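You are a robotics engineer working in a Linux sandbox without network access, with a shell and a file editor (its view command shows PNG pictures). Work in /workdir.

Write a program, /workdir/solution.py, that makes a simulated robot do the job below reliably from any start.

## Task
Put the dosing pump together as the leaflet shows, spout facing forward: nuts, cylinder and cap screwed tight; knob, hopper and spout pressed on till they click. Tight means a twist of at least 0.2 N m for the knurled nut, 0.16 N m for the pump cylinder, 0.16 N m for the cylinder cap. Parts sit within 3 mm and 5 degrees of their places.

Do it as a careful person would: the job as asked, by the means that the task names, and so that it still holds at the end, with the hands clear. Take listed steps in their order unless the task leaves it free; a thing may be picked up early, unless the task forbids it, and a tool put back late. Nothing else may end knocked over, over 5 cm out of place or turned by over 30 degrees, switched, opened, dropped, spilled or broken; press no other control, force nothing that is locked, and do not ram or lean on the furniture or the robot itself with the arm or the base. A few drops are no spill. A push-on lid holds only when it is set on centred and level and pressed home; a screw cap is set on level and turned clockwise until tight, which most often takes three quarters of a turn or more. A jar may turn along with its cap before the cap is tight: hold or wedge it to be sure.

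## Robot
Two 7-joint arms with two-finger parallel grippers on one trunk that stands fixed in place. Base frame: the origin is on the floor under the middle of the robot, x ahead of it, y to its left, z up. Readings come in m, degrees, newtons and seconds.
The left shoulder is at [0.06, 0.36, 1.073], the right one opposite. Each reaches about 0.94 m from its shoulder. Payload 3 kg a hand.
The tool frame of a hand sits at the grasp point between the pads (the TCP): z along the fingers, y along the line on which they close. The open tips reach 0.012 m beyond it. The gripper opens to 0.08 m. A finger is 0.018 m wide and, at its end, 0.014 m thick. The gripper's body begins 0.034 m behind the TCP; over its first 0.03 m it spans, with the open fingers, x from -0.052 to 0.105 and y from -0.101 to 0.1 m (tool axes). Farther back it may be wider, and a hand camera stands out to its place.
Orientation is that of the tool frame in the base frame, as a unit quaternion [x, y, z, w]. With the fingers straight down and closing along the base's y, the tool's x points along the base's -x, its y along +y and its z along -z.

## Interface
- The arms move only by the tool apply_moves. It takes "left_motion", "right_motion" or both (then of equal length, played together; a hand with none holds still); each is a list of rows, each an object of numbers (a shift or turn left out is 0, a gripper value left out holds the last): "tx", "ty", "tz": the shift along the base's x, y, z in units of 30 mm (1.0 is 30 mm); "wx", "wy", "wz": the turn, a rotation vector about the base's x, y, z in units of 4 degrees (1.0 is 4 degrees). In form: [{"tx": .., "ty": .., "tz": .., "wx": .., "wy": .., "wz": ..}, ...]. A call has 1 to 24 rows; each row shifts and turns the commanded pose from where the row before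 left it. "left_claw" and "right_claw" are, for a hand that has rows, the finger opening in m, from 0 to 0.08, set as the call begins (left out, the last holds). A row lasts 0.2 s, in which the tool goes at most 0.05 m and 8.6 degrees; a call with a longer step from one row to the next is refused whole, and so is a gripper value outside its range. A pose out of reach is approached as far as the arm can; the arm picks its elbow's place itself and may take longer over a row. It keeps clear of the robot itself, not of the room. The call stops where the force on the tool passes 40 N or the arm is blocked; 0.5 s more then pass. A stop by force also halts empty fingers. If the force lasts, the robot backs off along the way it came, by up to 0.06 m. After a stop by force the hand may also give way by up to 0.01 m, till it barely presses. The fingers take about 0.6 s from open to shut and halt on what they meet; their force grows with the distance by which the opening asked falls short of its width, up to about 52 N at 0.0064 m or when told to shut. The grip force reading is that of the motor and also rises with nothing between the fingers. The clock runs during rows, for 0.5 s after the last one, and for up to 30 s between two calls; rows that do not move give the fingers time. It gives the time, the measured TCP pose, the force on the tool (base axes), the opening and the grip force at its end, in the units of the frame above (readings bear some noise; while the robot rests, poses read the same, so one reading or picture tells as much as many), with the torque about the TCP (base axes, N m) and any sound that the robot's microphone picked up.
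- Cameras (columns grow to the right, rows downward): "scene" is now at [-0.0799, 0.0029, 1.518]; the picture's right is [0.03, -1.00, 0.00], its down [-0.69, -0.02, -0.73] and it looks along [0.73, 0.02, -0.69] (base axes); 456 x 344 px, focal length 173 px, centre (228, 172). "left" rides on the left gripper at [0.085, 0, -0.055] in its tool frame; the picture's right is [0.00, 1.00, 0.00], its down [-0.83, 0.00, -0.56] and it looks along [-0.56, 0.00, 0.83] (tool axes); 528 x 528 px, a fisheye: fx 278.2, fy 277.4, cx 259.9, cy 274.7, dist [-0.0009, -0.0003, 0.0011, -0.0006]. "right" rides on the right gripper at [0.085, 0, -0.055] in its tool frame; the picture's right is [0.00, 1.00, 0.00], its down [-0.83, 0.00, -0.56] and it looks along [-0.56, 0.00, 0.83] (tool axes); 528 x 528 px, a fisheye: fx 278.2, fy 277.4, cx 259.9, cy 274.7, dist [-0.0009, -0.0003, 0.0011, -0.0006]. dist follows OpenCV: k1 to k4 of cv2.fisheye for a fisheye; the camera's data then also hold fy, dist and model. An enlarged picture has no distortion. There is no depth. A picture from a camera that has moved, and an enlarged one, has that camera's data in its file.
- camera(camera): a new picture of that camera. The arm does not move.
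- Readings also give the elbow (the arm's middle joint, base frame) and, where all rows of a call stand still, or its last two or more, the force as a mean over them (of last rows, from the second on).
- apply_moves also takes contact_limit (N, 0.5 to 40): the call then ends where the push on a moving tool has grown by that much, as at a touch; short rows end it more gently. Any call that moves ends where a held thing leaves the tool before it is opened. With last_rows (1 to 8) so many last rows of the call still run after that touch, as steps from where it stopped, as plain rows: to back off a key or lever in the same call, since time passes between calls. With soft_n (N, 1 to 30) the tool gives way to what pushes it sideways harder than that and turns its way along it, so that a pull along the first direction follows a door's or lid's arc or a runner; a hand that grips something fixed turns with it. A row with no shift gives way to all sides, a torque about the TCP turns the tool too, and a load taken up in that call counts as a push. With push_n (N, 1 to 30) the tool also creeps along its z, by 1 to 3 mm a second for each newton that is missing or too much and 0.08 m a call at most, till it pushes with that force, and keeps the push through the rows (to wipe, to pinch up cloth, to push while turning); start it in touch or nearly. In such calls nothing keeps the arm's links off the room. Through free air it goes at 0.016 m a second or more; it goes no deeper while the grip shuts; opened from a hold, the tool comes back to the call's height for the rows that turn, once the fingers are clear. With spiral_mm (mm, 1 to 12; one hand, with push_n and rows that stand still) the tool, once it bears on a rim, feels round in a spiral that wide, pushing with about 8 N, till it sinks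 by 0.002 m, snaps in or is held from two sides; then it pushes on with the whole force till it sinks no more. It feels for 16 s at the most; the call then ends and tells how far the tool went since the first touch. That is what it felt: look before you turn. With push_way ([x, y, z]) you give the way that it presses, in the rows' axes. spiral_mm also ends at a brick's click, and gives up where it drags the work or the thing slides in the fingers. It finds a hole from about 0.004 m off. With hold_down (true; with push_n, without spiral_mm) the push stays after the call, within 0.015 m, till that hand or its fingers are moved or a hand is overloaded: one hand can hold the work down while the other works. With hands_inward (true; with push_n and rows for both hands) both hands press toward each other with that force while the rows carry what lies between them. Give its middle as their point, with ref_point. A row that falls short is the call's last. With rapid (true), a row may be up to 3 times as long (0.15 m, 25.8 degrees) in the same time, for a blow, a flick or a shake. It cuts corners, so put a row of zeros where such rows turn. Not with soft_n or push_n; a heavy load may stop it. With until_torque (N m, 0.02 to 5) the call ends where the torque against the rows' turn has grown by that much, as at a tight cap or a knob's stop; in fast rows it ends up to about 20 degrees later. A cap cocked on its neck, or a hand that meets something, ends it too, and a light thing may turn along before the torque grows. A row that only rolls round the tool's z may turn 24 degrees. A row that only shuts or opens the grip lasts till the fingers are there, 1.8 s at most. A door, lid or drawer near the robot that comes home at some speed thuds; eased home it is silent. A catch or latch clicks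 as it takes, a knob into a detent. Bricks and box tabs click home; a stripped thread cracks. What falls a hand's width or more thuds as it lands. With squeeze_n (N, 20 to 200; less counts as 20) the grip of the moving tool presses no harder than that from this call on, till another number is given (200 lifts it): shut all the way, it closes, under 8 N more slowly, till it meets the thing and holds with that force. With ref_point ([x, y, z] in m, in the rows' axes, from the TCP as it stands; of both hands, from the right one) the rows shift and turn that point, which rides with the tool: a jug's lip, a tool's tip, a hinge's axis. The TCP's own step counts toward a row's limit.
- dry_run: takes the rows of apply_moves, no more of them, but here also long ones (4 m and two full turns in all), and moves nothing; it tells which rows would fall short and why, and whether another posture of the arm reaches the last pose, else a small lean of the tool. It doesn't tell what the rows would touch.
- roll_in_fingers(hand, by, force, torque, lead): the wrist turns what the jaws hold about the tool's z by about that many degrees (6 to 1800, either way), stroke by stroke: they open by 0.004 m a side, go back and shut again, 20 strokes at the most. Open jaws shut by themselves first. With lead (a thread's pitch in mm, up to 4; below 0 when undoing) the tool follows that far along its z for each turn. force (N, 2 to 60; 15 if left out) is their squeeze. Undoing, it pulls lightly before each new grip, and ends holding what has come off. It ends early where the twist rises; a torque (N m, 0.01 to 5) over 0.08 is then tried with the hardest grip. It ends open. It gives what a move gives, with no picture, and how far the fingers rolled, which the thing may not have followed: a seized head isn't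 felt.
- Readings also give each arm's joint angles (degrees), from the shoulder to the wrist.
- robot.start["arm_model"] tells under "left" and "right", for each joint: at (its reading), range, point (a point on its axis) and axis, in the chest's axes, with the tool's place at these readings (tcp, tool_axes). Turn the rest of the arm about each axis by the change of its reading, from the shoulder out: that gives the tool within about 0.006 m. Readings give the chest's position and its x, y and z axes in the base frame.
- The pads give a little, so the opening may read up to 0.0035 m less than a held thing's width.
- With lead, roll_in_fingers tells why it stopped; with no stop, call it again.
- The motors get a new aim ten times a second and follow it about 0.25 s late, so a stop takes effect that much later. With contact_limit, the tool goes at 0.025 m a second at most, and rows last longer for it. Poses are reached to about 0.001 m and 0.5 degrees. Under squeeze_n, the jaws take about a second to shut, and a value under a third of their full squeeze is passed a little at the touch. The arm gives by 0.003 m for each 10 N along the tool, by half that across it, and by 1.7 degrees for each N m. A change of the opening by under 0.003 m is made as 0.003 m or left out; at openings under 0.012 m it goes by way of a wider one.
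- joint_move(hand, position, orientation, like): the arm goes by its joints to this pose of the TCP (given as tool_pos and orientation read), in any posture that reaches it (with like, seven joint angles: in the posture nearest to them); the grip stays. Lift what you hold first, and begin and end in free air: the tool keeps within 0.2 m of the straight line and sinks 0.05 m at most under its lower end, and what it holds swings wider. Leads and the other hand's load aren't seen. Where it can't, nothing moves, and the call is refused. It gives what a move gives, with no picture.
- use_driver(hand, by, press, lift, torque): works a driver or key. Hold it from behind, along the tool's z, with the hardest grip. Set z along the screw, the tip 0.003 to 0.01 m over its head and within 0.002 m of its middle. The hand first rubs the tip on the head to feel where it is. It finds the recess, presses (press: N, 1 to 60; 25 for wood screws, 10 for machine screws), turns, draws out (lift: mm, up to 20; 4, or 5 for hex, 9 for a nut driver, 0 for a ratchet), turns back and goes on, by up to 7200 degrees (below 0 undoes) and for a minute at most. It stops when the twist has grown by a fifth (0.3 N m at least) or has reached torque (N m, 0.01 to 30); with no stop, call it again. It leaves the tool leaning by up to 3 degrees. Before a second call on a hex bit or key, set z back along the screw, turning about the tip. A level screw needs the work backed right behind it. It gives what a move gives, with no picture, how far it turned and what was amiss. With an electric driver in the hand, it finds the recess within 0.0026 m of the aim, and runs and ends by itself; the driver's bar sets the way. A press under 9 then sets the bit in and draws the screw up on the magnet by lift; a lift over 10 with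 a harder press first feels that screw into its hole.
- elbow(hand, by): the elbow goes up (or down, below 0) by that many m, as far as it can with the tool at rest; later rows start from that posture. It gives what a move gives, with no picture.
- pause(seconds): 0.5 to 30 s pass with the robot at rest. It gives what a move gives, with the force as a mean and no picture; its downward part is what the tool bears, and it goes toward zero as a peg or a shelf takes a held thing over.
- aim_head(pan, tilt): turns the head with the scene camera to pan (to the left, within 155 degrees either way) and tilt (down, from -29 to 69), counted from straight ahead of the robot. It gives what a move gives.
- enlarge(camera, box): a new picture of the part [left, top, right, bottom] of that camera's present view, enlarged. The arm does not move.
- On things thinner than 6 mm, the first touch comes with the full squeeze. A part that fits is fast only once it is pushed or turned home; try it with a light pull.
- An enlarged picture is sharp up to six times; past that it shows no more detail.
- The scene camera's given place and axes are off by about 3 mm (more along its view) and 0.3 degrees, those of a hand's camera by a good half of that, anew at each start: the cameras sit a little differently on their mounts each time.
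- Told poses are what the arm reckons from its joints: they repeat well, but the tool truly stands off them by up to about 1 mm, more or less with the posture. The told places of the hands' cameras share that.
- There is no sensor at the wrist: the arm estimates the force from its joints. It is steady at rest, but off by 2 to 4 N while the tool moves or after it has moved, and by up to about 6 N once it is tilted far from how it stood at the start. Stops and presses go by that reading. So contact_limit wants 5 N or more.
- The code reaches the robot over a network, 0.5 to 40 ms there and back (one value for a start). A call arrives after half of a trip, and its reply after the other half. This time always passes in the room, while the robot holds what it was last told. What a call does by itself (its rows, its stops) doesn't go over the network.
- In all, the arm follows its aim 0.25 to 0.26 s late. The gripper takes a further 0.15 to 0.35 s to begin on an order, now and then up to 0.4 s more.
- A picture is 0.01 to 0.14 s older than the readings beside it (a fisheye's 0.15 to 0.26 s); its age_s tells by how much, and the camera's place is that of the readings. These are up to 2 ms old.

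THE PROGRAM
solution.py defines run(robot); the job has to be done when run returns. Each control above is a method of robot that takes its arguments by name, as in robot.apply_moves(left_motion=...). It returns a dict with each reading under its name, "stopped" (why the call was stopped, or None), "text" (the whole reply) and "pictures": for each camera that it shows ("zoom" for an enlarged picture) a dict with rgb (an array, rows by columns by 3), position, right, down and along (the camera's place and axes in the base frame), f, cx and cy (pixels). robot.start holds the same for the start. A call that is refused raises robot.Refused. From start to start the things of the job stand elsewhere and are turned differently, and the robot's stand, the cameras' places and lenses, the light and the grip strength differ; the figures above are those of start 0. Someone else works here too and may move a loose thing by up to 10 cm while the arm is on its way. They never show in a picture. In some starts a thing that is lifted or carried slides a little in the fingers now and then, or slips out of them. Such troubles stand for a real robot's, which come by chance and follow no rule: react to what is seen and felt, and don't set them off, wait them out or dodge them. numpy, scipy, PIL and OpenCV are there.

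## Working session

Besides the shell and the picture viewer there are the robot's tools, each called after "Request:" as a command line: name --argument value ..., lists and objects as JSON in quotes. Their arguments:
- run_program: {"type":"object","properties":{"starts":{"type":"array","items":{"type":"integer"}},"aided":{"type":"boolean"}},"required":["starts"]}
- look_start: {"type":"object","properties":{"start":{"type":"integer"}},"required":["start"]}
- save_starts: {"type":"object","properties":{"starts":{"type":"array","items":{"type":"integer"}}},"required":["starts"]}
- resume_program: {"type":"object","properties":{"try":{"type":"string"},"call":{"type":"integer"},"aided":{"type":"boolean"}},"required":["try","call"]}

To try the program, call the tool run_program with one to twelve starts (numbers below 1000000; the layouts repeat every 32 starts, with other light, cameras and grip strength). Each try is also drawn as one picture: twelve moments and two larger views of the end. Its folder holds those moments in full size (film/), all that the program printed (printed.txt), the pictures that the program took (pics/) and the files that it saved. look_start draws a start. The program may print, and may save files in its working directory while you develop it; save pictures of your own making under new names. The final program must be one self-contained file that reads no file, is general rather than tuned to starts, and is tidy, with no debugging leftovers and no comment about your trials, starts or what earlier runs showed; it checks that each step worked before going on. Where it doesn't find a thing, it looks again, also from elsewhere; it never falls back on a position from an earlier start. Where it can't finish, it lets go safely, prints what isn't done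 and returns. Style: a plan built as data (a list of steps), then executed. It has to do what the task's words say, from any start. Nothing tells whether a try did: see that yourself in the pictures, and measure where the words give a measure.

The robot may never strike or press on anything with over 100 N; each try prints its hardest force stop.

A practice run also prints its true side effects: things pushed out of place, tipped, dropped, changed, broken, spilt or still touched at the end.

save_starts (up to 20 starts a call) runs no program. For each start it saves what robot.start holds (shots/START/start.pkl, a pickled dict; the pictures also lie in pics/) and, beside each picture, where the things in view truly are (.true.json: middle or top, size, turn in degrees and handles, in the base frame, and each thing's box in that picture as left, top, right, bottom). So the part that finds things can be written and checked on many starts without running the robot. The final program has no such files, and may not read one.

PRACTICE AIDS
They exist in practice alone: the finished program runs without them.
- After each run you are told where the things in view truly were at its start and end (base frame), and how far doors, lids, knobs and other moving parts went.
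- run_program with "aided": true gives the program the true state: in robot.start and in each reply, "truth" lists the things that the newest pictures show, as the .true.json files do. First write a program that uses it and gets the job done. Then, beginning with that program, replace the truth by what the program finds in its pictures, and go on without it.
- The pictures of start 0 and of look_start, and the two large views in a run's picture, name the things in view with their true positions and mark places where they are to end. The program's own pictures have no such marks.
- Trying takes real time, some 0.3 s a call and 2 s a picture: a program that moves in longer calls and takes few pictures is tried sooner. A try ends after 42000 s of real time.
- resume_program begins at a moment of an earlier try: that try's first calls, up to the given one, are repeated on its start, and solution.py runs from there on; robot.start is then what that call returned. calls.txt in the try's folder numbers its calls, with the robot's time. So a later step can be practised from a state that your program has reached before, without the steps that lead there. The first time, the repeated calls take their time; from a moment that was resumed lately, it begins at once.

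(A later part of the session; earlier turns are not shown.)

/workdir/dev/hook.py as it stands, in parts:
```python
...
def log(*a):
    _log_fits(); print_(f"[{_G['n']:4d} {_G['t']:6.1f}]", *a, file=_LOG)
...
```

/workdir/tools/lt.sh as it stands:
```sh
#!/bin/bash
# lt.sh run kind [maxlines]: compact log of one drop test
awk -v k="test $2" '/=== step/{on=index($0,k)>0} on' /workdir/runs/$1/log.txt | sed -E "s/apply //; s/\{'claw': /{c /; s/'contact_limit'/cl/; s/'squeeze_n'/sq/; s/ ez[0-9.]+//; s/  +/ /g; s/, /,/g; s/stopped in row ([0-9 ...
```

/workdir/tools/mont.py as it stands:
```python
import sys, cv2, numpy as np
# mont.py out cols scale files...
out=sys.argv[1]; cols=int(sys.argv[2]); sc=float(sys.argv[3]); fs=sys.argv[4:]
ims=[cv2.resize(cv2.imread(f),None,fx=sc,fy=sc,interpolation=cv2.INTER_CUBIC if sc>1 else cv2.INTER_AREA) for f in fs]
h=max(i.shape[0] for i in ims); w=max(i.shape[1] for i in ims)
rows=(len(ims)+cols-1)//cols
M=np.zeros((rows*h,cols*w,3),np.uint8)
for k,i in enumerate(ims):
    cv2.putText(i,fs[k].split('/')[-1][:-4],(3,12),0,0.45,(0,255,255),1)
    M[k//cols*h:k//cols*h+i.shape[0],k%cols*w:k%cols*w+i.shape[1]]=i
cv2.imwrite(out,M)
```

```bash
cd /workdir && sed -i 's/s\/ ez\[0-9.\]+\/\/;/s\/ ez[0-9.]+\/\/; s\/ stops so far[^s]*st at [0-9]+ N\/\/; s\/the force on the tool changed.*\/\/;/' tools/lt.sh; W=150 tools/lt.sh 035_start29 seat 12,130 | grep -v "picture\|cost inf\|cl: 20"
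```

```text
244 670 R r2 dt1.1 {c 0.0374} [719.1,-143.3,856.5] y172 l-7 q7 -150 F [0.5,-0.1,1.2] w37.4 heard: thud
245 672 R r5 dt1.6 [719.1,-142.7,857.3] y165 l20 q7 -140 F [2.0,-0.2,-0.1] w37.4
246 673 R r1 dt1.1 {c 0.0494} [718.8,-142.4,857.0] y165 l20 q7 -140 F [1.6,-0.3,-0.1] w49.3
248 680 R r24 dt5.4 {c 0.08} [681.0,-142.9,1009.7] y8 l1 q7 15 F [0.9,-0.3,0.6] w80.0
249 681 R r3 dt1.1 {c 0.08} [679.2,-143.2,1009.5] y0 l-0 q7 23 F [1.1,0.5,1.1] w80.0
253 681 fit seat sup 0.60 col 1.00 at [725.6,-203.2,769.6] yaw 166.2 tilt 179.8 shift [-0.0,0.0,0.1] | err [-0.4,0.9] z 24.6 yaw 0.0 tilt 180
253 681 >>> DROP seat seen tilt 180 (180,[0.726,-0.204,0.757]) 10s
253 681 plan move seat tilt 180 at [726.0,-203.0,758.0] cost 29.6 right lean 25 heading 171 waist 2 cpu 3.3
254 697 R r24 dt15.7 {c 0.045} [725.1,-204.1,918.4] y171 l25 q7 -151 F [0.8,-0.3,0.6] w45.1
255 698 R r5 dt1.5 {c 0.045} [725.8,-203.7,826.7] y171 l25 q7 -151 F [1.9,-0.6,-0.1] w45.1
257 703 fit seat sup 0.66 col 0.99 at [716.6,-215.5,751.5] yaw -89.4 tilt 90.3 shift [-1.4,-0.8,1.7] | err [-9.1,0.5] z 6.5 yaw 0.0 tilt 180
257 703 R r1 dt4.2 [732.5,-205.1,810.9] y171 l25 q7 -152 F [0.4,-1.0,-0.3] w45.1
258 705 R r2 dt2.3 {cl: 8} [726.0,-204.1,766.7] y171 l25 q7 -152 F [4.0,-1.2,1.5] w45.1
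259 707 R r2 dt2.3 {sq: 30,'claw': 0.0} [726.0,-204.2,766.8] y171 l25 q7 -152 F [2.5,-1.4,-0.6] w0.0
259 707 >>> setback the jaws shut to 0 mm instead of 23 mm
260 708 R r1 dt1.2 {c 0.012} [726.0,-204.2,766.8] y171 l25 q7 -152 F [2.6,-1.4,-0.6] w12.2
261 710 plan move seat tilt 180 at [726.0,-204.0,757.0] cost 32.4 right lean 25 heading 160 waist 2 cpu 3.3
262 716 R r10 dt5.9 {c 0.045} [726.1,-204.5,827.2] y160 l25 q7 -142 F [1.2,-0.3,2.1] w45.1
263 716 fit seat sup 0.67 col 0.99 at [689.1,-193.6,751.6] yaw 121.1 tilt 90.0 shift [1.1,0.5,2.9] | err [-10.8,4.1] z 6.6 yaw 0.0 tilt 180
263 716 >>> setback the seat lies otherwise than thought
264 723 R r1 dt6.6 {c 0.0571} [726.1,-204.5,827.2] y160 l25 q7 -142 F [1.1,-0.3,2.1] w57.0
265 725 plan move seat tilt 180 at [696.0,-208.0,757.0] cost 89.6 right lean -5 heading 123 waist 2 cpu 0.5
265 725 plan move seat tilt 180 at [696.0,-208.0,757.0] cost 89.6 right lean -5 heading 123 waist 2 cpu 0.5
265 725 plan move seat tilt 180 at [696.0,-208.0,757.0] cost 29.5 right lean -45 heading 108 waist 2 cpu 5.5
265 725 plan move hopper tilt 0 at [687.0,-128.0,786.0] cost 1.4 left lean 10 heading -60 waist 84 cpu 2.5
265 725 plan move seat tilt 180 at [696.0,-208.0,757.0] cost 23.1 right lean -50 heading -57 waist 2 cpu 3.9
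265 725 plan move piston tilt 0 at [680.0,-250.0,795.0] cost 0.4 right lean 0 heading 150 waist 85 cpu 1.9
265 725 plan move seat tilt 180 at [696.0,-208.0,757.0] cost 89.6 right lean -5 heading 123 waist 2 cpu 0.5
265 725 plan move seat tilt 180 at [696.0,-208.0,757.0] cost 89.6 right lean -5 heading 123 waist 2 cpu 0.5
265 725 plan move seat tilt 180 at [696.0,-208.0,757.0] cost 89.6 right lean -5 heading 123 waist 2 cpu 0.5
265 725 plan move seat tilt 180 at [696.0,-208.0,757.0] cost 76.8 right lean 0 heading 108 waist 2 cpu 0.9
265 725 plan move seat tilt 180 at [696.0,-208.0,757.0] cost 89.6 right lean -5 heading 123 waist 2 cpu 0.5
266 745 R r9 dt20.1 {c 0.035} [680.1,-251.0,874.9] y150 l-0 q7 -126 F [0.7,0.4,1.3] w35.8
268 746 fit piston sup 0.88 col 1.00 at [680.2,-250.5,745.3] yaw -44.9 tilt 0.1 shift [0.0,-0.0,0.0] | err [0.2,0.4] z 0.3 yaw 0.0 tilt 0
268 746 R r1 dt1.3 [680.2,-250.6,860.0] y150 l-0 q7 -125 F [-0.8,-0.8,1.6] w35.8
269 748 R r2 dt2.0 {cl: 8} [680.6,-250.8,830.0] y150 l-0 q7 -124 F [0.7,0.9,1.0] w35.8
270 750 R r2 dt1.9 {sq: 30,'claw': 0.0} [680.6,-250.8,830.1] y150 l-0 q7 -124 F [0.7,0.9,1.0] w9.9
271 751 R r3 dt1.1 [680.1,-250.9,849.7] y150 l-0 q7 -124 F [0.5,0.6,-1.3] w9.9
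271 751 set down piston
272 757 R r24 dt5.4 [664.3,-320.8,909.7] y0 l-0 q7 6 F [1.2,-1.1,0.2] w9.9
273 758 R r1 dt0.8 [664.3,-321.2,909.8] y0 l-0 q7 6 F [1.4,0.2,-0.3] w9.9
274 760 R r7 dt2.0 [664.5,-320.8,849.4] y0 l-0 q7 7 F [-0.1,0.9,-0.1] w9.9
275 761 R r2 dt1.6 {cl: 8} [664.3,-321.1,830.0] y0 l-0 q7 7 F [0.2,1.4,2.2] w9.9 STOP2 
276 762 R r1 dt1.2 {c 0.0219} [664.3,-321.1,830.0] y0 l-0 q7 7 F [0.0,1.4,2.1] w21.8
277 764 R r6 dt1.7 [665.0,-321.3,985.7] y0 l-0 q7 5 F [0.4,1.4,-0.4] w21.8
278 766 R r5 dt1.5 [664.8,-321.1,985.2] y0 l-0 q7 5 F [0.0,1.5,-0.2] w21.8
278 766 is down [665.0,-321.0,745.0] tilt 0
278 766 plan move seat tilt 180 at [696.0,-208.0,757.0] cost 28.9 right lean 20 heading 48 waist 2 cpu 3.6
279 773 R r16 dt7.3 {c 0.045} [695.5,-208.1,826.9] y48 l20 q7 -46 F [-0.4,1.6,1.0] w44.8
281 779 fit seat sup 0.67 col 0.99 at [696.3,-208.6,768.8] yaw -166.0 tilt 179.8 shift [-0.0,-0.0,0.0] | err [0.3,0.5] z 23.8 yaw 0.0 tilt 180
281 779 R r1 dt6.5 [692.1,-212.8,811.1] y48 l20 q7 -47 F [0.1,1.8,0.5] w44.8
282 782 R r2 dt2.3 {cl: 8} [696.2,-208.7,766.5] y48 l20 q7 -48 F [-0.8,0.5,2.6] w44.8
283 784 R r2 dt1.9 {sq: 30,'claw': 0.0} [696.2,-208.6,766.5] y48 l20 q7 -48 F [-0.5,0.6,2.5] w23.4
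284 785 R r3 dt1.1 [696.1,-209.1,786.3] y48 l20 q7 -47 F [0.0,0.7,-0.2] w23.4
284 785 set down seat
285 787 R r7 dt2.3 [684.7,-248.3,846.1] y60 l0 q7 -45 F [1.0,3.0,1.0] w23.4
286 790 R r10 dt2.6 [684.4,-247.8,786.0] y60 l-46 q7 -32 F [0.6,-0.6,0.4] w23.4
287 791 R r2 dt1.0 {cl: 8} [684.2,-247.7,782.8] y60 l-46 q7 -32 F [1.0,-0.3,0.6] w23.4 STOP1 
288 792 R r1 dt1.1 {c 0.0354} [684.2,-247.6,782.8] y60 l-46 q7 -32 F [1.0,-0.4,0.7] w35.2
289 793 R r3 dt1.1 [697.1,-226.5,851.9] y60 l-46 q7 -34 F [0.4,-0.6,0.7] w35.2
290 795 R r8 dt2.1 [696.6,-226.1,851.3] y60 l0 q7 -43 F [-0.8,-0.1,-0.4] w35.2
290 795 is down [685.0,-246.0,784.0] tilt 114
290 795 plan move seat tilt 114 at [680.0,-255.0,779.0] cost 18.9 right lean -11 heading 54 waist 2 cpu 7.8
291 805 R r7 dt9.7 {c 0.045} [684.3,-247.9,843.4] y54 l-11 q7 -20 F [0.1,-0.8,1.5] w45.4
292 805 fit seat sup 0.78 col 0.99 at [688.5,-241.1,756.3] yaw 150.5 tilt 90.3 shift [-0.0,-0.0,0.0] | err [0.5,-0.5] z 16.3 yaw 0.0 tilt 91
292 805 >>> setback the seat lies otherwise than thought
293 812 R r1 dt7.0 {c 0.0574} [684.2,-247.8,843.3] y54 l-11 q7 -20 F [0.1,-0.9,1.5] w57.3
294 814 plan move seat tilt 90 at [682.0,-252.0,757.0] cost 38.0 right lean 0 heading 60 waist 22 cpu 2.2
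295 818 R r8 dt4.3 {c 0.045} [677.3,-261.0,817.3] y60 l0 q7 -30 F [1.0,1.7,1.4] w45.4
297 825 fit seat sup 0.75 col 0.98 at [688.8,-240.7,756.4] yaw 150.0 tilt 90.3 shift [0.0,-0.0,-0.0] | err [0.8,-0.1] z 16.4 yaw 0.0 tilt 91
297 825 R r1 dt6.4 [671.5,-256.8,811.5] y60 l0 q7 -29 F [0.7,-0.5,1.3] w45.4
298 827 R r2 dt2.6 {cl: 8} [674.6,-259.4,771.2] y60 l0 q7 -28 F [-0.7,-0.1,1.0] w45.4 STOP2 
298 827 >>> setback the fingers met something on the way to the seat
299 828 R r1 dt0.9 {c 0.0574} [674.6,-259.4,771.3] y60 l0 q7 -28 F [-0.5,0.0,0.9] w57.6
300 830 plan move seat tilt 90 at [683.0,-251.0,757.0] cost 42.7 right lean 0 heading 60 waist 22 cpu 1.6
300 830 plan move seat tilt 90 at [683.0,-251.0,757.0] cost 41.5 right lean 0 heading 60 waist 22 cpu 3.4
300 830 plan move seat tilt 90 at [683.0,-251.0,757.0] cost 42.7 right lean 0 heading 60 waist 22 cpu 1.6
300 830 plan move seat tilt 90 at [683.0,-251.0,757.0] cost 42.7 right lean 0 heading 60 waist 22 cpu 1.9
300 830 plan move seat tilt 90 at [683.0,-251.0,757.0] cost 24.3 right lean 0 heading 60 waist 22 cpu 1.2
300 830 plan move seat tilt 0 at [708.0,-296.0,757.0] cost 1.0 right lean -10 heading -15 waist 22 cpu 0.7
300 830 plan move seat tilt 90 at [683.0,-251.0,757.0] cost 42.7 right lean 0 heading 60 waist 22 cpu 1.6
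300 830 plan move seat tilt 90 at [683.0,-251.0,757.0] cost 42.7 right lean 0 heading 60 waist 22 cpu 1.5
300 830 plan move seat tilt 90 at [683.0,-251.0,757.0] cost 42.7 right lean 0 heading 60 waist 22 cpu 1.5
300 830 plan move seat tilt 90 at [683.0,-251.0,757.0] cost 23.7 right lean -35 heading 60 waist 2 cpu 0.9
300 830 plan move ball tilt 0 at [660.0,-207.0,753.0] cost 2.9 right lean -0 heading 120 waist 18 cpu 0.2
300 830 plan move seat tilt 90 at [683.0,-251.0,757.0] cost 42.7 right lean 0 heading 60 waist 22 cpu 1.6
301 852 R r18 dt22.0 {c 0.045} [707.6,-294.6,811.7] y-15 l-10 q7 17 F [2.3,-1.0,0.8] w45.4
303 853 fit seat sup 0.93 col 0.75 at [708.7,-301.2,745.0] yaw 0.0 tilt 0.0 shift [0.8,-5.7,-0.0] | err [0.7,0.8] z -0.0 yaw 0.0 tilt 0
303 853 R r1 dt0.9 [708.6,-300.7,797.3] y-15 l-10 q7 16 F [0.9,0.1,-0.4] w45.4
304 855 R r2 dt2.0 {cl: 8} [708.3,-300.8,767.3] y-15 l-10 q7 16 F [-0.7,-0.7,1.4] w45.4
305 857 R r2 dt2.2 {sq: 30,'claw': 0.0} [708.2,-300.8,767.4] y-15 l-10 q7 16 F [-0.9,-1.0,1.0] w23.4
306 858 R r3 dt1.1 [708.0,-301.0,786.2] y-15 l-10 q7 16 F [0.9,0.2,-0.4] w23.4
306 858 set down seat
307 863 R r18 dt4.5 [734.2,-275.5,847.0] y59 l-0 q7 -47 F [0.8,-0.8,-0.2] w23.0
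308 865 R r7 dt1.9 [734.6,-275.2,787.5] y60 l-10 q7 -42 F [1.2,1.1,-0.9] w23.0
309 866 R r2 dt1.5 {cl: 8} [734.4,-275.1,767.4] y60 l-10 q7 -41 F [-1.1,1.1,4.2] w23.0
```

```bash
cd /workdir && grep -E "^\[ *(256|257|263|292|297) .*picture" runs/035_start29/log.txt; N=$(grep -E "^\[ *(256|257|263|292|297) .*picture" runs/035_start29/log.txt | sed -E 's/.*picture ([0-9]+).*/\1/'); python3 tools/mont.py /tmp/m.png 4 0.75 $(for n in $N; do printf "runs/035_start29/v/%03d.jpg " $n; done)
```

```text
[ 256  698.9] picture 97 right closeup f709
[ 263  716.8] picture 98 right closeup f667
[ 292  805.1] picture 101 right closeup f780
```

View /tmp/m.png

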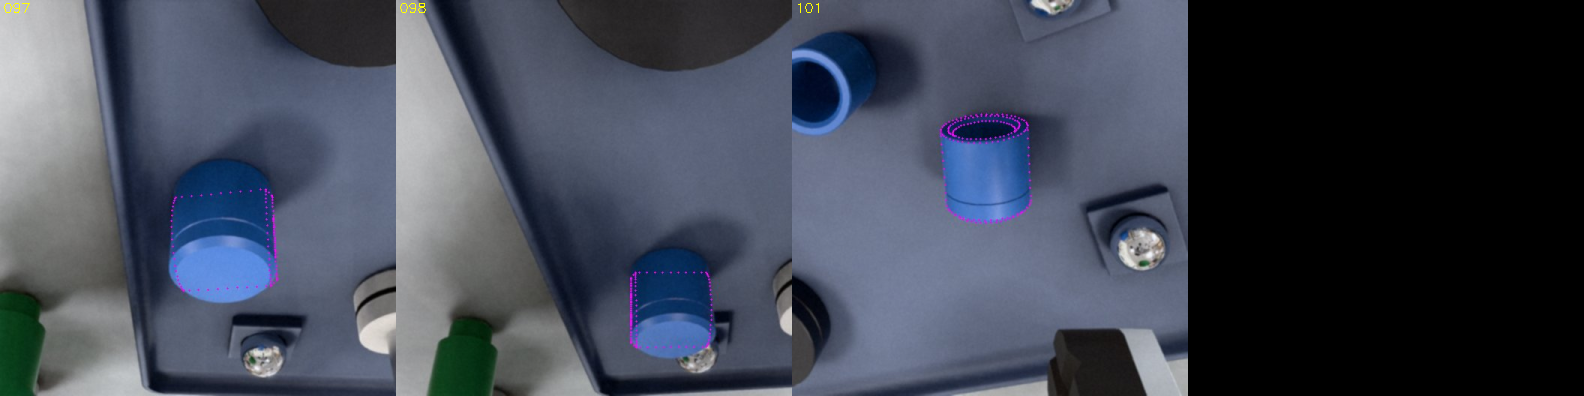

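```bash
cd /workdir && cat > tools/pm.sh <<'EOF'
#!/bin/bash
# pm.sh run kind cols scale : montage of the close-ups of one drop test that were followed by a fit of that kind
N=$(awk -v k="test $2" '/=== step/{on=index($0,k)>0} on' /workdir/runs/$1/log.txt | grep -A1 picture | grep -B1 "fit $2" | grep picture | sed -E 's/.*picture ([0-9]+).*/\1/' | sed -n "${5:-2,13}p")
python3 /workdir/tools/mont.py /tmp/m.png $3 $4 $(for n in $N; do printf "/workdir/runs/$1/v/%03d.jpg " $n; done)
EOF
chmod +x tools/pm.sh; W=150 tools/lt.sh 035_start0 cap 12,130 | grep "fit\|>>>"; tools/pm.sh 035_start0 cap 4 0.7
```

```text
394 1004 fit cap sup 0.64 col 0.86 at [672.3,-87.0,773.1] yaw -32.9 tilt 92.4 shift [3.5,-5.3,0.4] | err [-29.2,68.6] z 35.1 yaw 0.0 tilt 155
394 1004 >>> DROP cap seen tilt 92 (155,[0.695,-0.151,0.756]) 9s
397 1027 fit cap sup 0.44 col 0.95 at [654.2,-96.4,747.3] yaw -9.2 tilt 34.1 shift [1.2,0.8,0.9] | err [-38.8,50.6] z 9.3 yaw 0.0 tilt 155
397 1027 >>> setback the cap is not where it was
404 1037 fit cap sup 0.68 col 1.00 at [666.6,-83.2,775.1] yaw -32.8 tilt 107.3 shift [1.5,-1.7,0.9] | err [-34.7,72.2] z 37.1 yaw 0.0 tilt 155
407 1069 fit hopper sup 0.85 col 1.00 at [702.4,-100.9,739.3] yaw 9.8 tilt 0.2 shift [0.1,0.0,-0.0] | err [1.2,0.1] z -0.7 yaw 0.0 tilt 0
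420 1103 fit cap sup 0.56 col 1.00 at [694.6,-147.7,763.4] yaw 158.4 tilt 155.4 shift [-0.8,-0.1,0.1] | err [0.0,0.0] z 25.4 yaw 0.0 tilt 155
431 1129 fit cap sup 0.67 col 1.00 at [748.7,-128.5,756.4] yaw -166.6 tilt 178.7 shift [-0.2,-0.2,0.6] | err [0.8,1.4] z 16.4 yaw 0.0 tilt 180
431 1129 >>> setback the cap lies otherwise than thought
435 1143 fit cap sup 0.77 col 1.00 at [733.5,-155.9,770.8] yaw -163.1 tilt 92.7 shift [-0.9,-0.1,-0.0] | err [-15.6,-18.0] z 30.8 yaw 0.0 tilt 180
435 1143 >>> setback the cap lies otherwise than thought
439 1154 fit cap sup 0.69 col 1.00 at [748.3,-130.0,755.9] yaw -166.1 tilt 176.9 shift [-0.1,0.0,-0.0] | err [0.5,0.4] z 15.9 yaw 0.0 tilt 180
439 1154 >>> setback the cap lies otherwise than thought
443 1164 fit cap sup 0.68 col 1.00 at [748.3,-129.3,755.9] yaw 179.8 tilt 178.6 shift [-0.0,0.0,-0.0] | err [0.3,0.5] z 15.9 yaw 0.0 tilt 180
443 1164 >>> setback the cap lies otherwise than thought
447 1178 fit cap sup 0.77 col 1.00 at [732.7,-156.2,771.0] yaw -80.8 tilt 92.3 shift [0.3,0.5,0.0] | err [-16.3,-18.3] z 31.0 yaw 0.0 tilt 180
447 1178 >>> setback the cap lies otherwise than thought
447 1178 >>> FAILED cap
```

View /tmp/m.png

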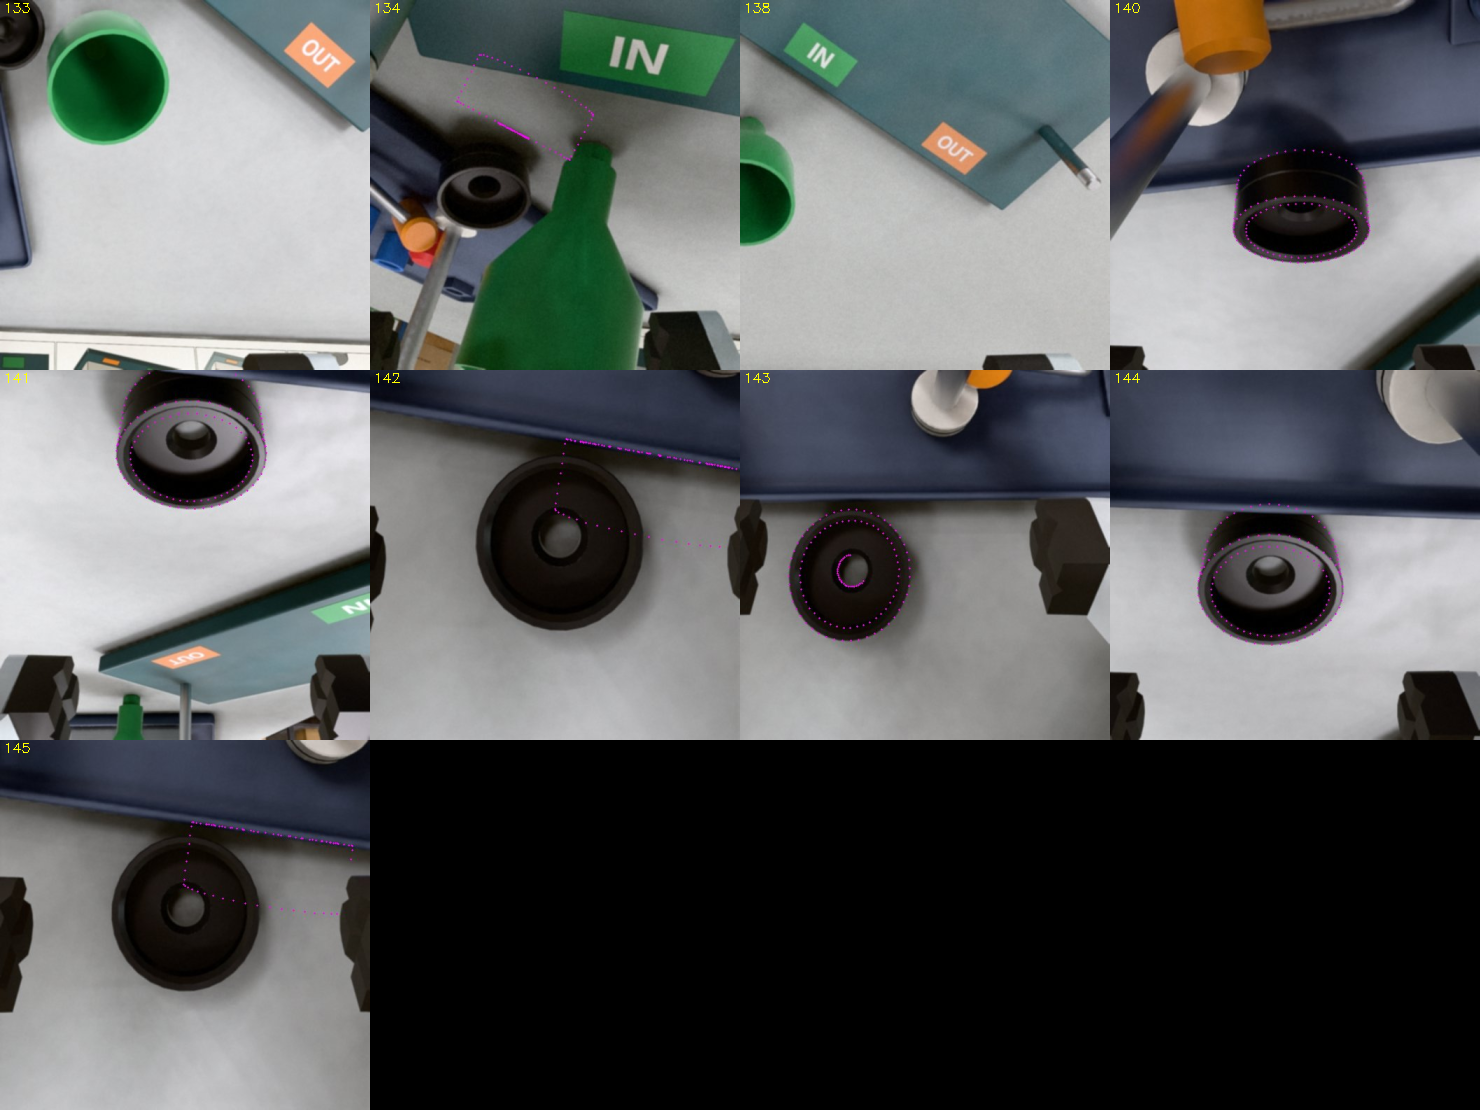

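```bash
cd /workdir && W=150 tools/lt.sh 035_start29 spout 12,130 | grep "fit\|>>>\|plan move\|cl: 8" | grep -v "cost inf"; W=150 tools/lt.sh 035_start0 spout 12,230 | grep "fit\|>>>\|plan move\|cl: 8\|sq: " | grep -v "cost inf" | uniq -f3; tools/pm.sh 035_start29 spout 4 0.7
```

```text
343 914 fit spout sup 0.65 col 0.93 at [771.1,-274.3,755.9] yaw 26.5 tilt 91.6 shift [-0.4,-0.2,0.2] | err [3.9,3.3] z 17.9 yaw -179.5 tilt 90
343 914 >>> DROP spout seen tilt 92 (90,[0.743,-0.264,0.752]) 6s
343 914 plan move spout tilt 92 at [762.0,-254.0,756.0] cost 65.5 right lean -2 heading 115 waist 49 cpu 0.2
343 914 plan move spout tilt 92 at [762.0,-254.0,756.0] cost 65.5 right lean -2 heading 115 waist 49 cpu 0.2
343 914 plan move spout tilt 92 at [762.0,-254.0,756.0] cost 65.4 right lean -2 heading 115 waist 49 cpu 0.2
343 914 plan move spout tilt 92 at [762.0,-254.0,756.0] cost 65.5 right lean -2 heading 115 waist 49 cpu 0.2
343 914 plan move spout tilt 92 at [762.0,-254.0,756.0] cost 65.5 right lean -2 heading 115 waist 49 cpu 0.2
343 914 plan move spout tilt 92 at [762.0,-254.0,756.0] cost 30.6 right lean -17 heading 114 waist 49 cpu 1.6
343 914 plan move cap tilt 0 at [788.0,-235.0,753.0] cost 3.5 right lean 0 heading 15 waist 17 cpu 1.5
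343 914 plan move spout tilt 92 at [762.0,-254.0,756.0] cost 65.5 right lean -2 heading 115 waist 49 cpu 0.2
343 914 plan move spout tilt 92 at [762.0,-254.0,756.0] cost 65.5 right lean -2 heading 115 waist 49 cpu 0.2
343 914 plan move spout tilt 92 at [762.0,-254.0,756.0] cost 65.5 right lean -2 heading 115 waist 49 cpu 0.2
346 943 fit cap sup 0.82 col 1.00 at [789.3,-233.9,745.0] yaw -0.0 tilt 0.0 shift [-0.0,0.3,-0.0] | err [0.3,0.1] z -0.0 yaw 0.0 tilt 0
347 945 R r2 dt1.9 {cl: 8} [789.0,-233.6,764.6] y15 l0 q7 -3 F [-0.7,0.2,4.0] w60.2
352 957 R r2 dt1.7 {cl: 8} [604.9,120.2,759.5] y-0 l0 q7 44 F [0.9,-0.8,2.2] w40.6 STOP2 
355 961 plan move spout tilt 92 at [762.0,-254.0,756.0] cost 25.0 right lean -2 heading 114 waist 49 cpu 1.6
357 967 fit spout sup 0.76 col 0.95 at [771.3,-275.2,752.9] yaw -143.3 tilt 88.3 shift [0.1,0.5,-2.1] | err [-0.4,1.1] z 14.9 yaw 10.7 tilt 90
357 967 >>> setback the spout lies otherwise than thought
359 976 plan move spout tilt 88 at [762.0,-256.0,755.0] cost 24.2 right lean 2 heading 115 waist 49 cpu 1.6
362 987 fit spout sup 0.79 col 0.95 at [771.7,-275.2,756.8] yaw 175.9 tilt 94.1 shift [0.3,-0.6,1.6] | err [-0.0,0.7] z 18.8 yaw -30.1 tilt 90
363 989 R r2 dt2.3 {cl: 8} [751.5,-231.8,759.8] y115 l-4 q7 -90 F [0.8,-0.7,2.8] w37.4
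369 1002 R r2 dt1.6 {cl: 8} [787.1,-271.3,762.3] y-75 l-0 q7 74 F [0.1,0.7,1.7] w18.6 STOP2 
372 1005 plan move spout tilt 90 at [780.0,-246.0,757.0] cost 9.9 right lean 20 heading 105 waist 49 cpu 2.5
376 1021 fit spout sup 0.85 col 0.90 at [774.5,-224.1,754.1] yaw 17.5 tilt 89.5 shift [2.2,-5.6,4.5] | err [-0.5,0.6] z 16.1 yaw 2.5 tilt 90
377 1023 R r2 dt2.3 {cl: 8} [787.5,-273.9,761.7] y104 l19 q7 -101 F [0.5,-2.1,1.8] w37.8
382 1032 R r2 dt1.1 {cl: 8} [778.9,-239.6,812.1] y105 l-70 q7 -50 F [0.4,-1.2,3.5] w18.2 STOP1 
387 1040 fit spout sup 0.76 col 0.93 at [782.5,-238.7,756.6] yaw -167.3 tilt 94.2 shift [0.0,-0.0,0.1] | err [1.0,1.3] z 18.6 yaw 24.7 tilt 90
387 1040 >>> setback the spout lies otherwise than thought
389 1050 plan move spout tilt 94 at [787.0,-218.0,756.0] cost 28.9 right lean 11 heading 80 waist 48 cpu 0.5
392 1061 fit spout sup 0.74 col 0.90 at [781.6,-238.6,756.4] yaw -158.2 tilt 93.6 shift [-0.1,-0.5,0.9] | err [1.1,0.6] z 18.4 yaw 33.8 tilt 90
393 1064 R r2 dt2.3 {cl: 8} [788.5,-194.3,768.1] y78 l11 q7 -65 F [0.0,0.1,1.2] w38.4
393 1064 >>> setback the fingers met something on the way to the spout
395 1067 plan move spout tilt 94 at [786.0,-218.0,756.0] cost 38.2 right lean 11 heading 78 waist 48 cpu 0.4
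398 1076 fit spout sup 0.72 col 0.89 at [781.5,-238.1,755.9] yaw -176.3 tilt 93.0 shift [-0.9,-4.3,6.5] | err [0.7,1.1] z 17.9 yaw 15.7 tilt 90
399 1078 R r2 dt2.4 {cl: 8} [791.3,-194.5,769.3] y77 l12 q7 -66 F [0.6,0.8,2.2] w38.4
399 1078 >>> setback the fingers met something on the way to the spout
401 1081 plan move spout tilt 93 at [786.0,-217.0,756.0] cost 44.8 right lean 12 heading 78 waist 48 cpu 0.4
401 1081 plan move spout tilt 93 at [786.0,-217.0,756.0] cost 44.8 right lean 12 heading 78 waist 48 cpu 0.4
401 1081 plan move spout tilt 93 at [786.0,-217.0,756.0] cost 44.8 right lean 12 heading 78 waist 48 cpu 0.4
401 1081 plan move spout tilt 93 at [786.0,-217.0,756.0] cost 44.8 right lean 12 heading 78 waist 48 cpu 0.4
401 1081 plan move spout tilt 93 at [786.0,-217.0,756.0] cost 44.8 right lean 12 heading 78 waist 48 cpu 0.4
401 1081 plan move spout tilt 93 at [786.0,-217.0,756.0] cost 33.2 right lean -13 heading 78 waist 48 cpu 0.8
401 1081 plan move spout tilt 93 at [786.0,-217.0,756.0] cost 44.8 right lean 12 heading 78 waist 48 cpu 0.4
401 1081 plan move spout tilt 93 at [786.0,-217.0,756.0] cost 44.8 right lean 12 heading 78 waist 48 cpu 0.3
257 535 fit spout sup 0.70 col 0.90 at [733.1,-208.0,755.1] yaw -41.3 tilt 88.9 shift [0.2,0.4,-4.7] | err [-0.0,0.5] z 17.1 yaw -4.3 tilt 90
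262 558 fit spout sup 0.59 col 0.84 at [733.6,-207.6,754.4] yaw -34.7 tilt 90.5 shift [0.2,-0.1,-0.6] | err [0.5,0.9] z 16.4 yaw 2.3 tilt 90
266 558 fit spout sup 0.74 col 0.93 at [733.7,-207.3,757.4] yaw 142.9 tilt 89.9 shift [0.0,-0.0,-0.1] | err [3.3,-0.9] z 19.4 yaw 179.9 tilt 90
266 558 >>> DROP spout seen tilt 90 (90,[0.704,-0.214,0.752]) 54s
266 558 plan move spout tilt 90 at [720.0,-225.0,758.0] cost 17.1 right lean 25 heading 53 waist 48 cpu 0.7
266 558 >>> setback no hand gets at the spout
274 611 fit spout sup 0.73 col 0.90 at [733.1,-207.9,755.4] yaw -43.4 tilt 88.5 shift [0.2,0.4,-4.8] | err [-0.2,0.7] z 17.4 yaw -6.4 tilt 90
279 632 fit spout sup 0.60 col 0.83 at [734.2,-207.7,753.3] yaw -36.3 tilt 90.4 shift [0.4,-0.1,-0.7] | err [1.2,0.9] z 15.3 yaw 0.7 tilt 90
284 658 fit spout sup 0.70 col 0.94 at [733.3,-207.1,757.1] yaw 141.8 tilt 90.4 shift [-0.3,0.2,0.5] | err [0.1,1.2] z 19.1 yaw 178.8 tilt 90
299 720 fit spout sup 0.39 col 0.69 at [708.2,44.0,763.8] yaw 11.8 tilt 25.0 shift [-1.8,0.5,0.0] | err [-0.6,235.8] z 25.8 yaw 48.8 tilt 90
304 743 fit spout sup 0.42 col 0.73 at [723.1,53.8,762.4] yaw 5.5 tilt 97.5 shift [1.2,0.4,3.1] | err [-9.7,261.7] z 24.4 yaw 42.5 tilt 90
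310 765 fit spout sup 0.43 col 0.56 at [808.6,330.1,758.1] yaw -122.7 tilt 72.6 shift [-0.3,0.7,0.1] | err [90.9,520.6] z 20.1 yaw -85.7 tilt 90
315 787 fit spout sup 0.30 col 0.78 at [809.6,313.8,746.6] yaw 1.3 tilt 18.0 shift [0.3,-0.2,0.2] | err [100.5,513.0] z 8.6 yaw 38.3 tilt 90
320 807 fit spout sup 0.27 col 0.71 at [634.6,649.7,746.9] yaw -126.9 tilt 72.4 shift [2.7,-4.2,4.2] | err [-87.6,887.4] z 8.9 yaw -89.9 tilt 90
324 807 fit spout sup 0.36 col 0.72 at [734.8,653.6,737.1] yaw -151.0 tilt 74.0 shift [0.5,1.2,-2.8] | err [11.8,890.8] z -0.9 yaw -114.0 tilt 90
324 807 >>> setback the spout is nowhere to be seen
333 855 fit spout sup 0.66 col 0.89 at [731.5,-208.9,758.9] yaw -60.2 tilt 85.3 shift [0.3,-0.8,-2.6] | err [-2.1,0.1] z 20.9 yaw -23.2 tilt 90
338 875 fit spout sup 0.59 col 0.83 at [733.7,-208.2,752.9] yaw -36.1 tilt 90.3 shift [0.3,-0.1,-0.6] | err [0.6,0.4] z 14.9 yaw 0.9 tilt 90
342 875 fit spout sup 0.73 col 0.94 at [733.4,-207.3,757.3] yaw -37.5 tilt 89.4 shift [-0.1,0.0,-0.1] | err [7.8,-4.8] z 19.3 yaw -0.5 tilt 90
342 875 plan move spout tilt 89 at [720.0,-225.0,758.0] cost 19.8 right lean 24 heading 53 waist 48 cpu 1.0
342 875 plan move seat tilt 0 at [692.0,-235.0,757.0] cost 16.5 right lean 10 heading 0 waist 22 cpu 2.4
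345 908 fit seat sup 0.92 col 1.00 at [688.7,-237.0,745.0] yaw -15.9 tilt 0.1 shift [-0.0,0.0,0.0] | err [0.7,-0.0] z 0.0 yaw 0.0 tilt 0
346 910 R r2 dt2.0 {cl: 8} [689.0,-237.2,767.3] y0 l10 q7 13 F [-0.9,1.1,1.4] w44.7
347 912 R r2 dt2.1 {sq: 30,'claw': 0.0} [689.0,-237.2,767.4] y0 l10 q7 13 F [-1.1,1.2,1.1] w22.8
351 921 R r2 dt1.6 {cl: 8} [762.2,-304.9,767.0] y105 l10 q7 -99 F [-0.3,2.3,1.5] w22.8
354 925 plan move spout tilt 89 at [720.0,-225.0,758.0] cost 31.5 right lean 10 heading 53 waist 48 cpu 1.2
356 930 fit spout sup 0.85 col 0.86 at [733.8,-207.9,754.1] yaw -41.1 tilt 89.3 shift [0.0,-0.0,-0.1] | err [0.4,0.7] z 16.1 yaw -4.1 tilt 90
356 930 >>> setback the spout lies otherwise than thought
358 938 plan move spout tilt 89 at [720.0,-226.0,755.0] cost 24.9 right lean 19 heading 53 waist 48 cpu 0.3
361 946 fit spout sup 0.83 col 0.81 at [734.3,-207.6,754.4] yaw -39.3 tilt 89.7 shift [-5.1,-6.6,5.6] | err [0.8,1.2] z 16.4 yaw -2.3 tilt 90
362 948 R r2 dt1.8 {cl: 8} [701.4,-250.9,782.8] y53 l20 q7 -56 F [-0.5,0.7,0.5] w36.8 STOP2 
362 948 >>> setback the fingers met something on the way to the spout
364 951 plan move spout tilt 90 at [720.0,-226.0,755.0] cost 29.4 right lean 20 heading 53 waist 48 cpu 0.5
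367 959 fit spout sup 0.84 col 0.85 at [734.0,-208.0,754.5] yaw -40.2 tilt 89.5 shift [-5.3,-6.9,5.7] | err [0.5,0.8] z 16.5 yaw -3.2 tilt 90
368 961 R r2 dt2.1 {cl: 8} [699.8,-252.4,777.5] y53 l20 q7 -56 F [-0.2,4.2,-0.4] w37.8 STOP2 
368 961 >>> setback the fingers met something on the way to the spout
370 964 plan move spout tilt 90 at [720.0,-226.0,755.0] cost 36.5 right lean 20 heading 53 waist 48 cpu 0.4
373 972 fit spout sup 0.84 col 0.80 at [734.1,-208.1,754.4] yaw -40.3 tilt 89.5 shift [-5.1,-6.6,5.6] | err [0.6,0.6] z 16.4 yaw -3.3 tilt 90
374 975 R r2 dt2.3 {cl: 8} [703.4,-248.1,761.3] y52 l20 q7 -55 F [-1.2,1.4,1.1] w38.1
375 976 R r2 dt1.8 {sq: 40,'claw': 0.0} [703.4,-248.1,761.1] y52 l20 q7 -55 F [-1.1,1.7,1.7] w18.5
377 979 >>> setback STOP5 the held thing left the tool; the comma
377 979 >>> FAILED spout
```

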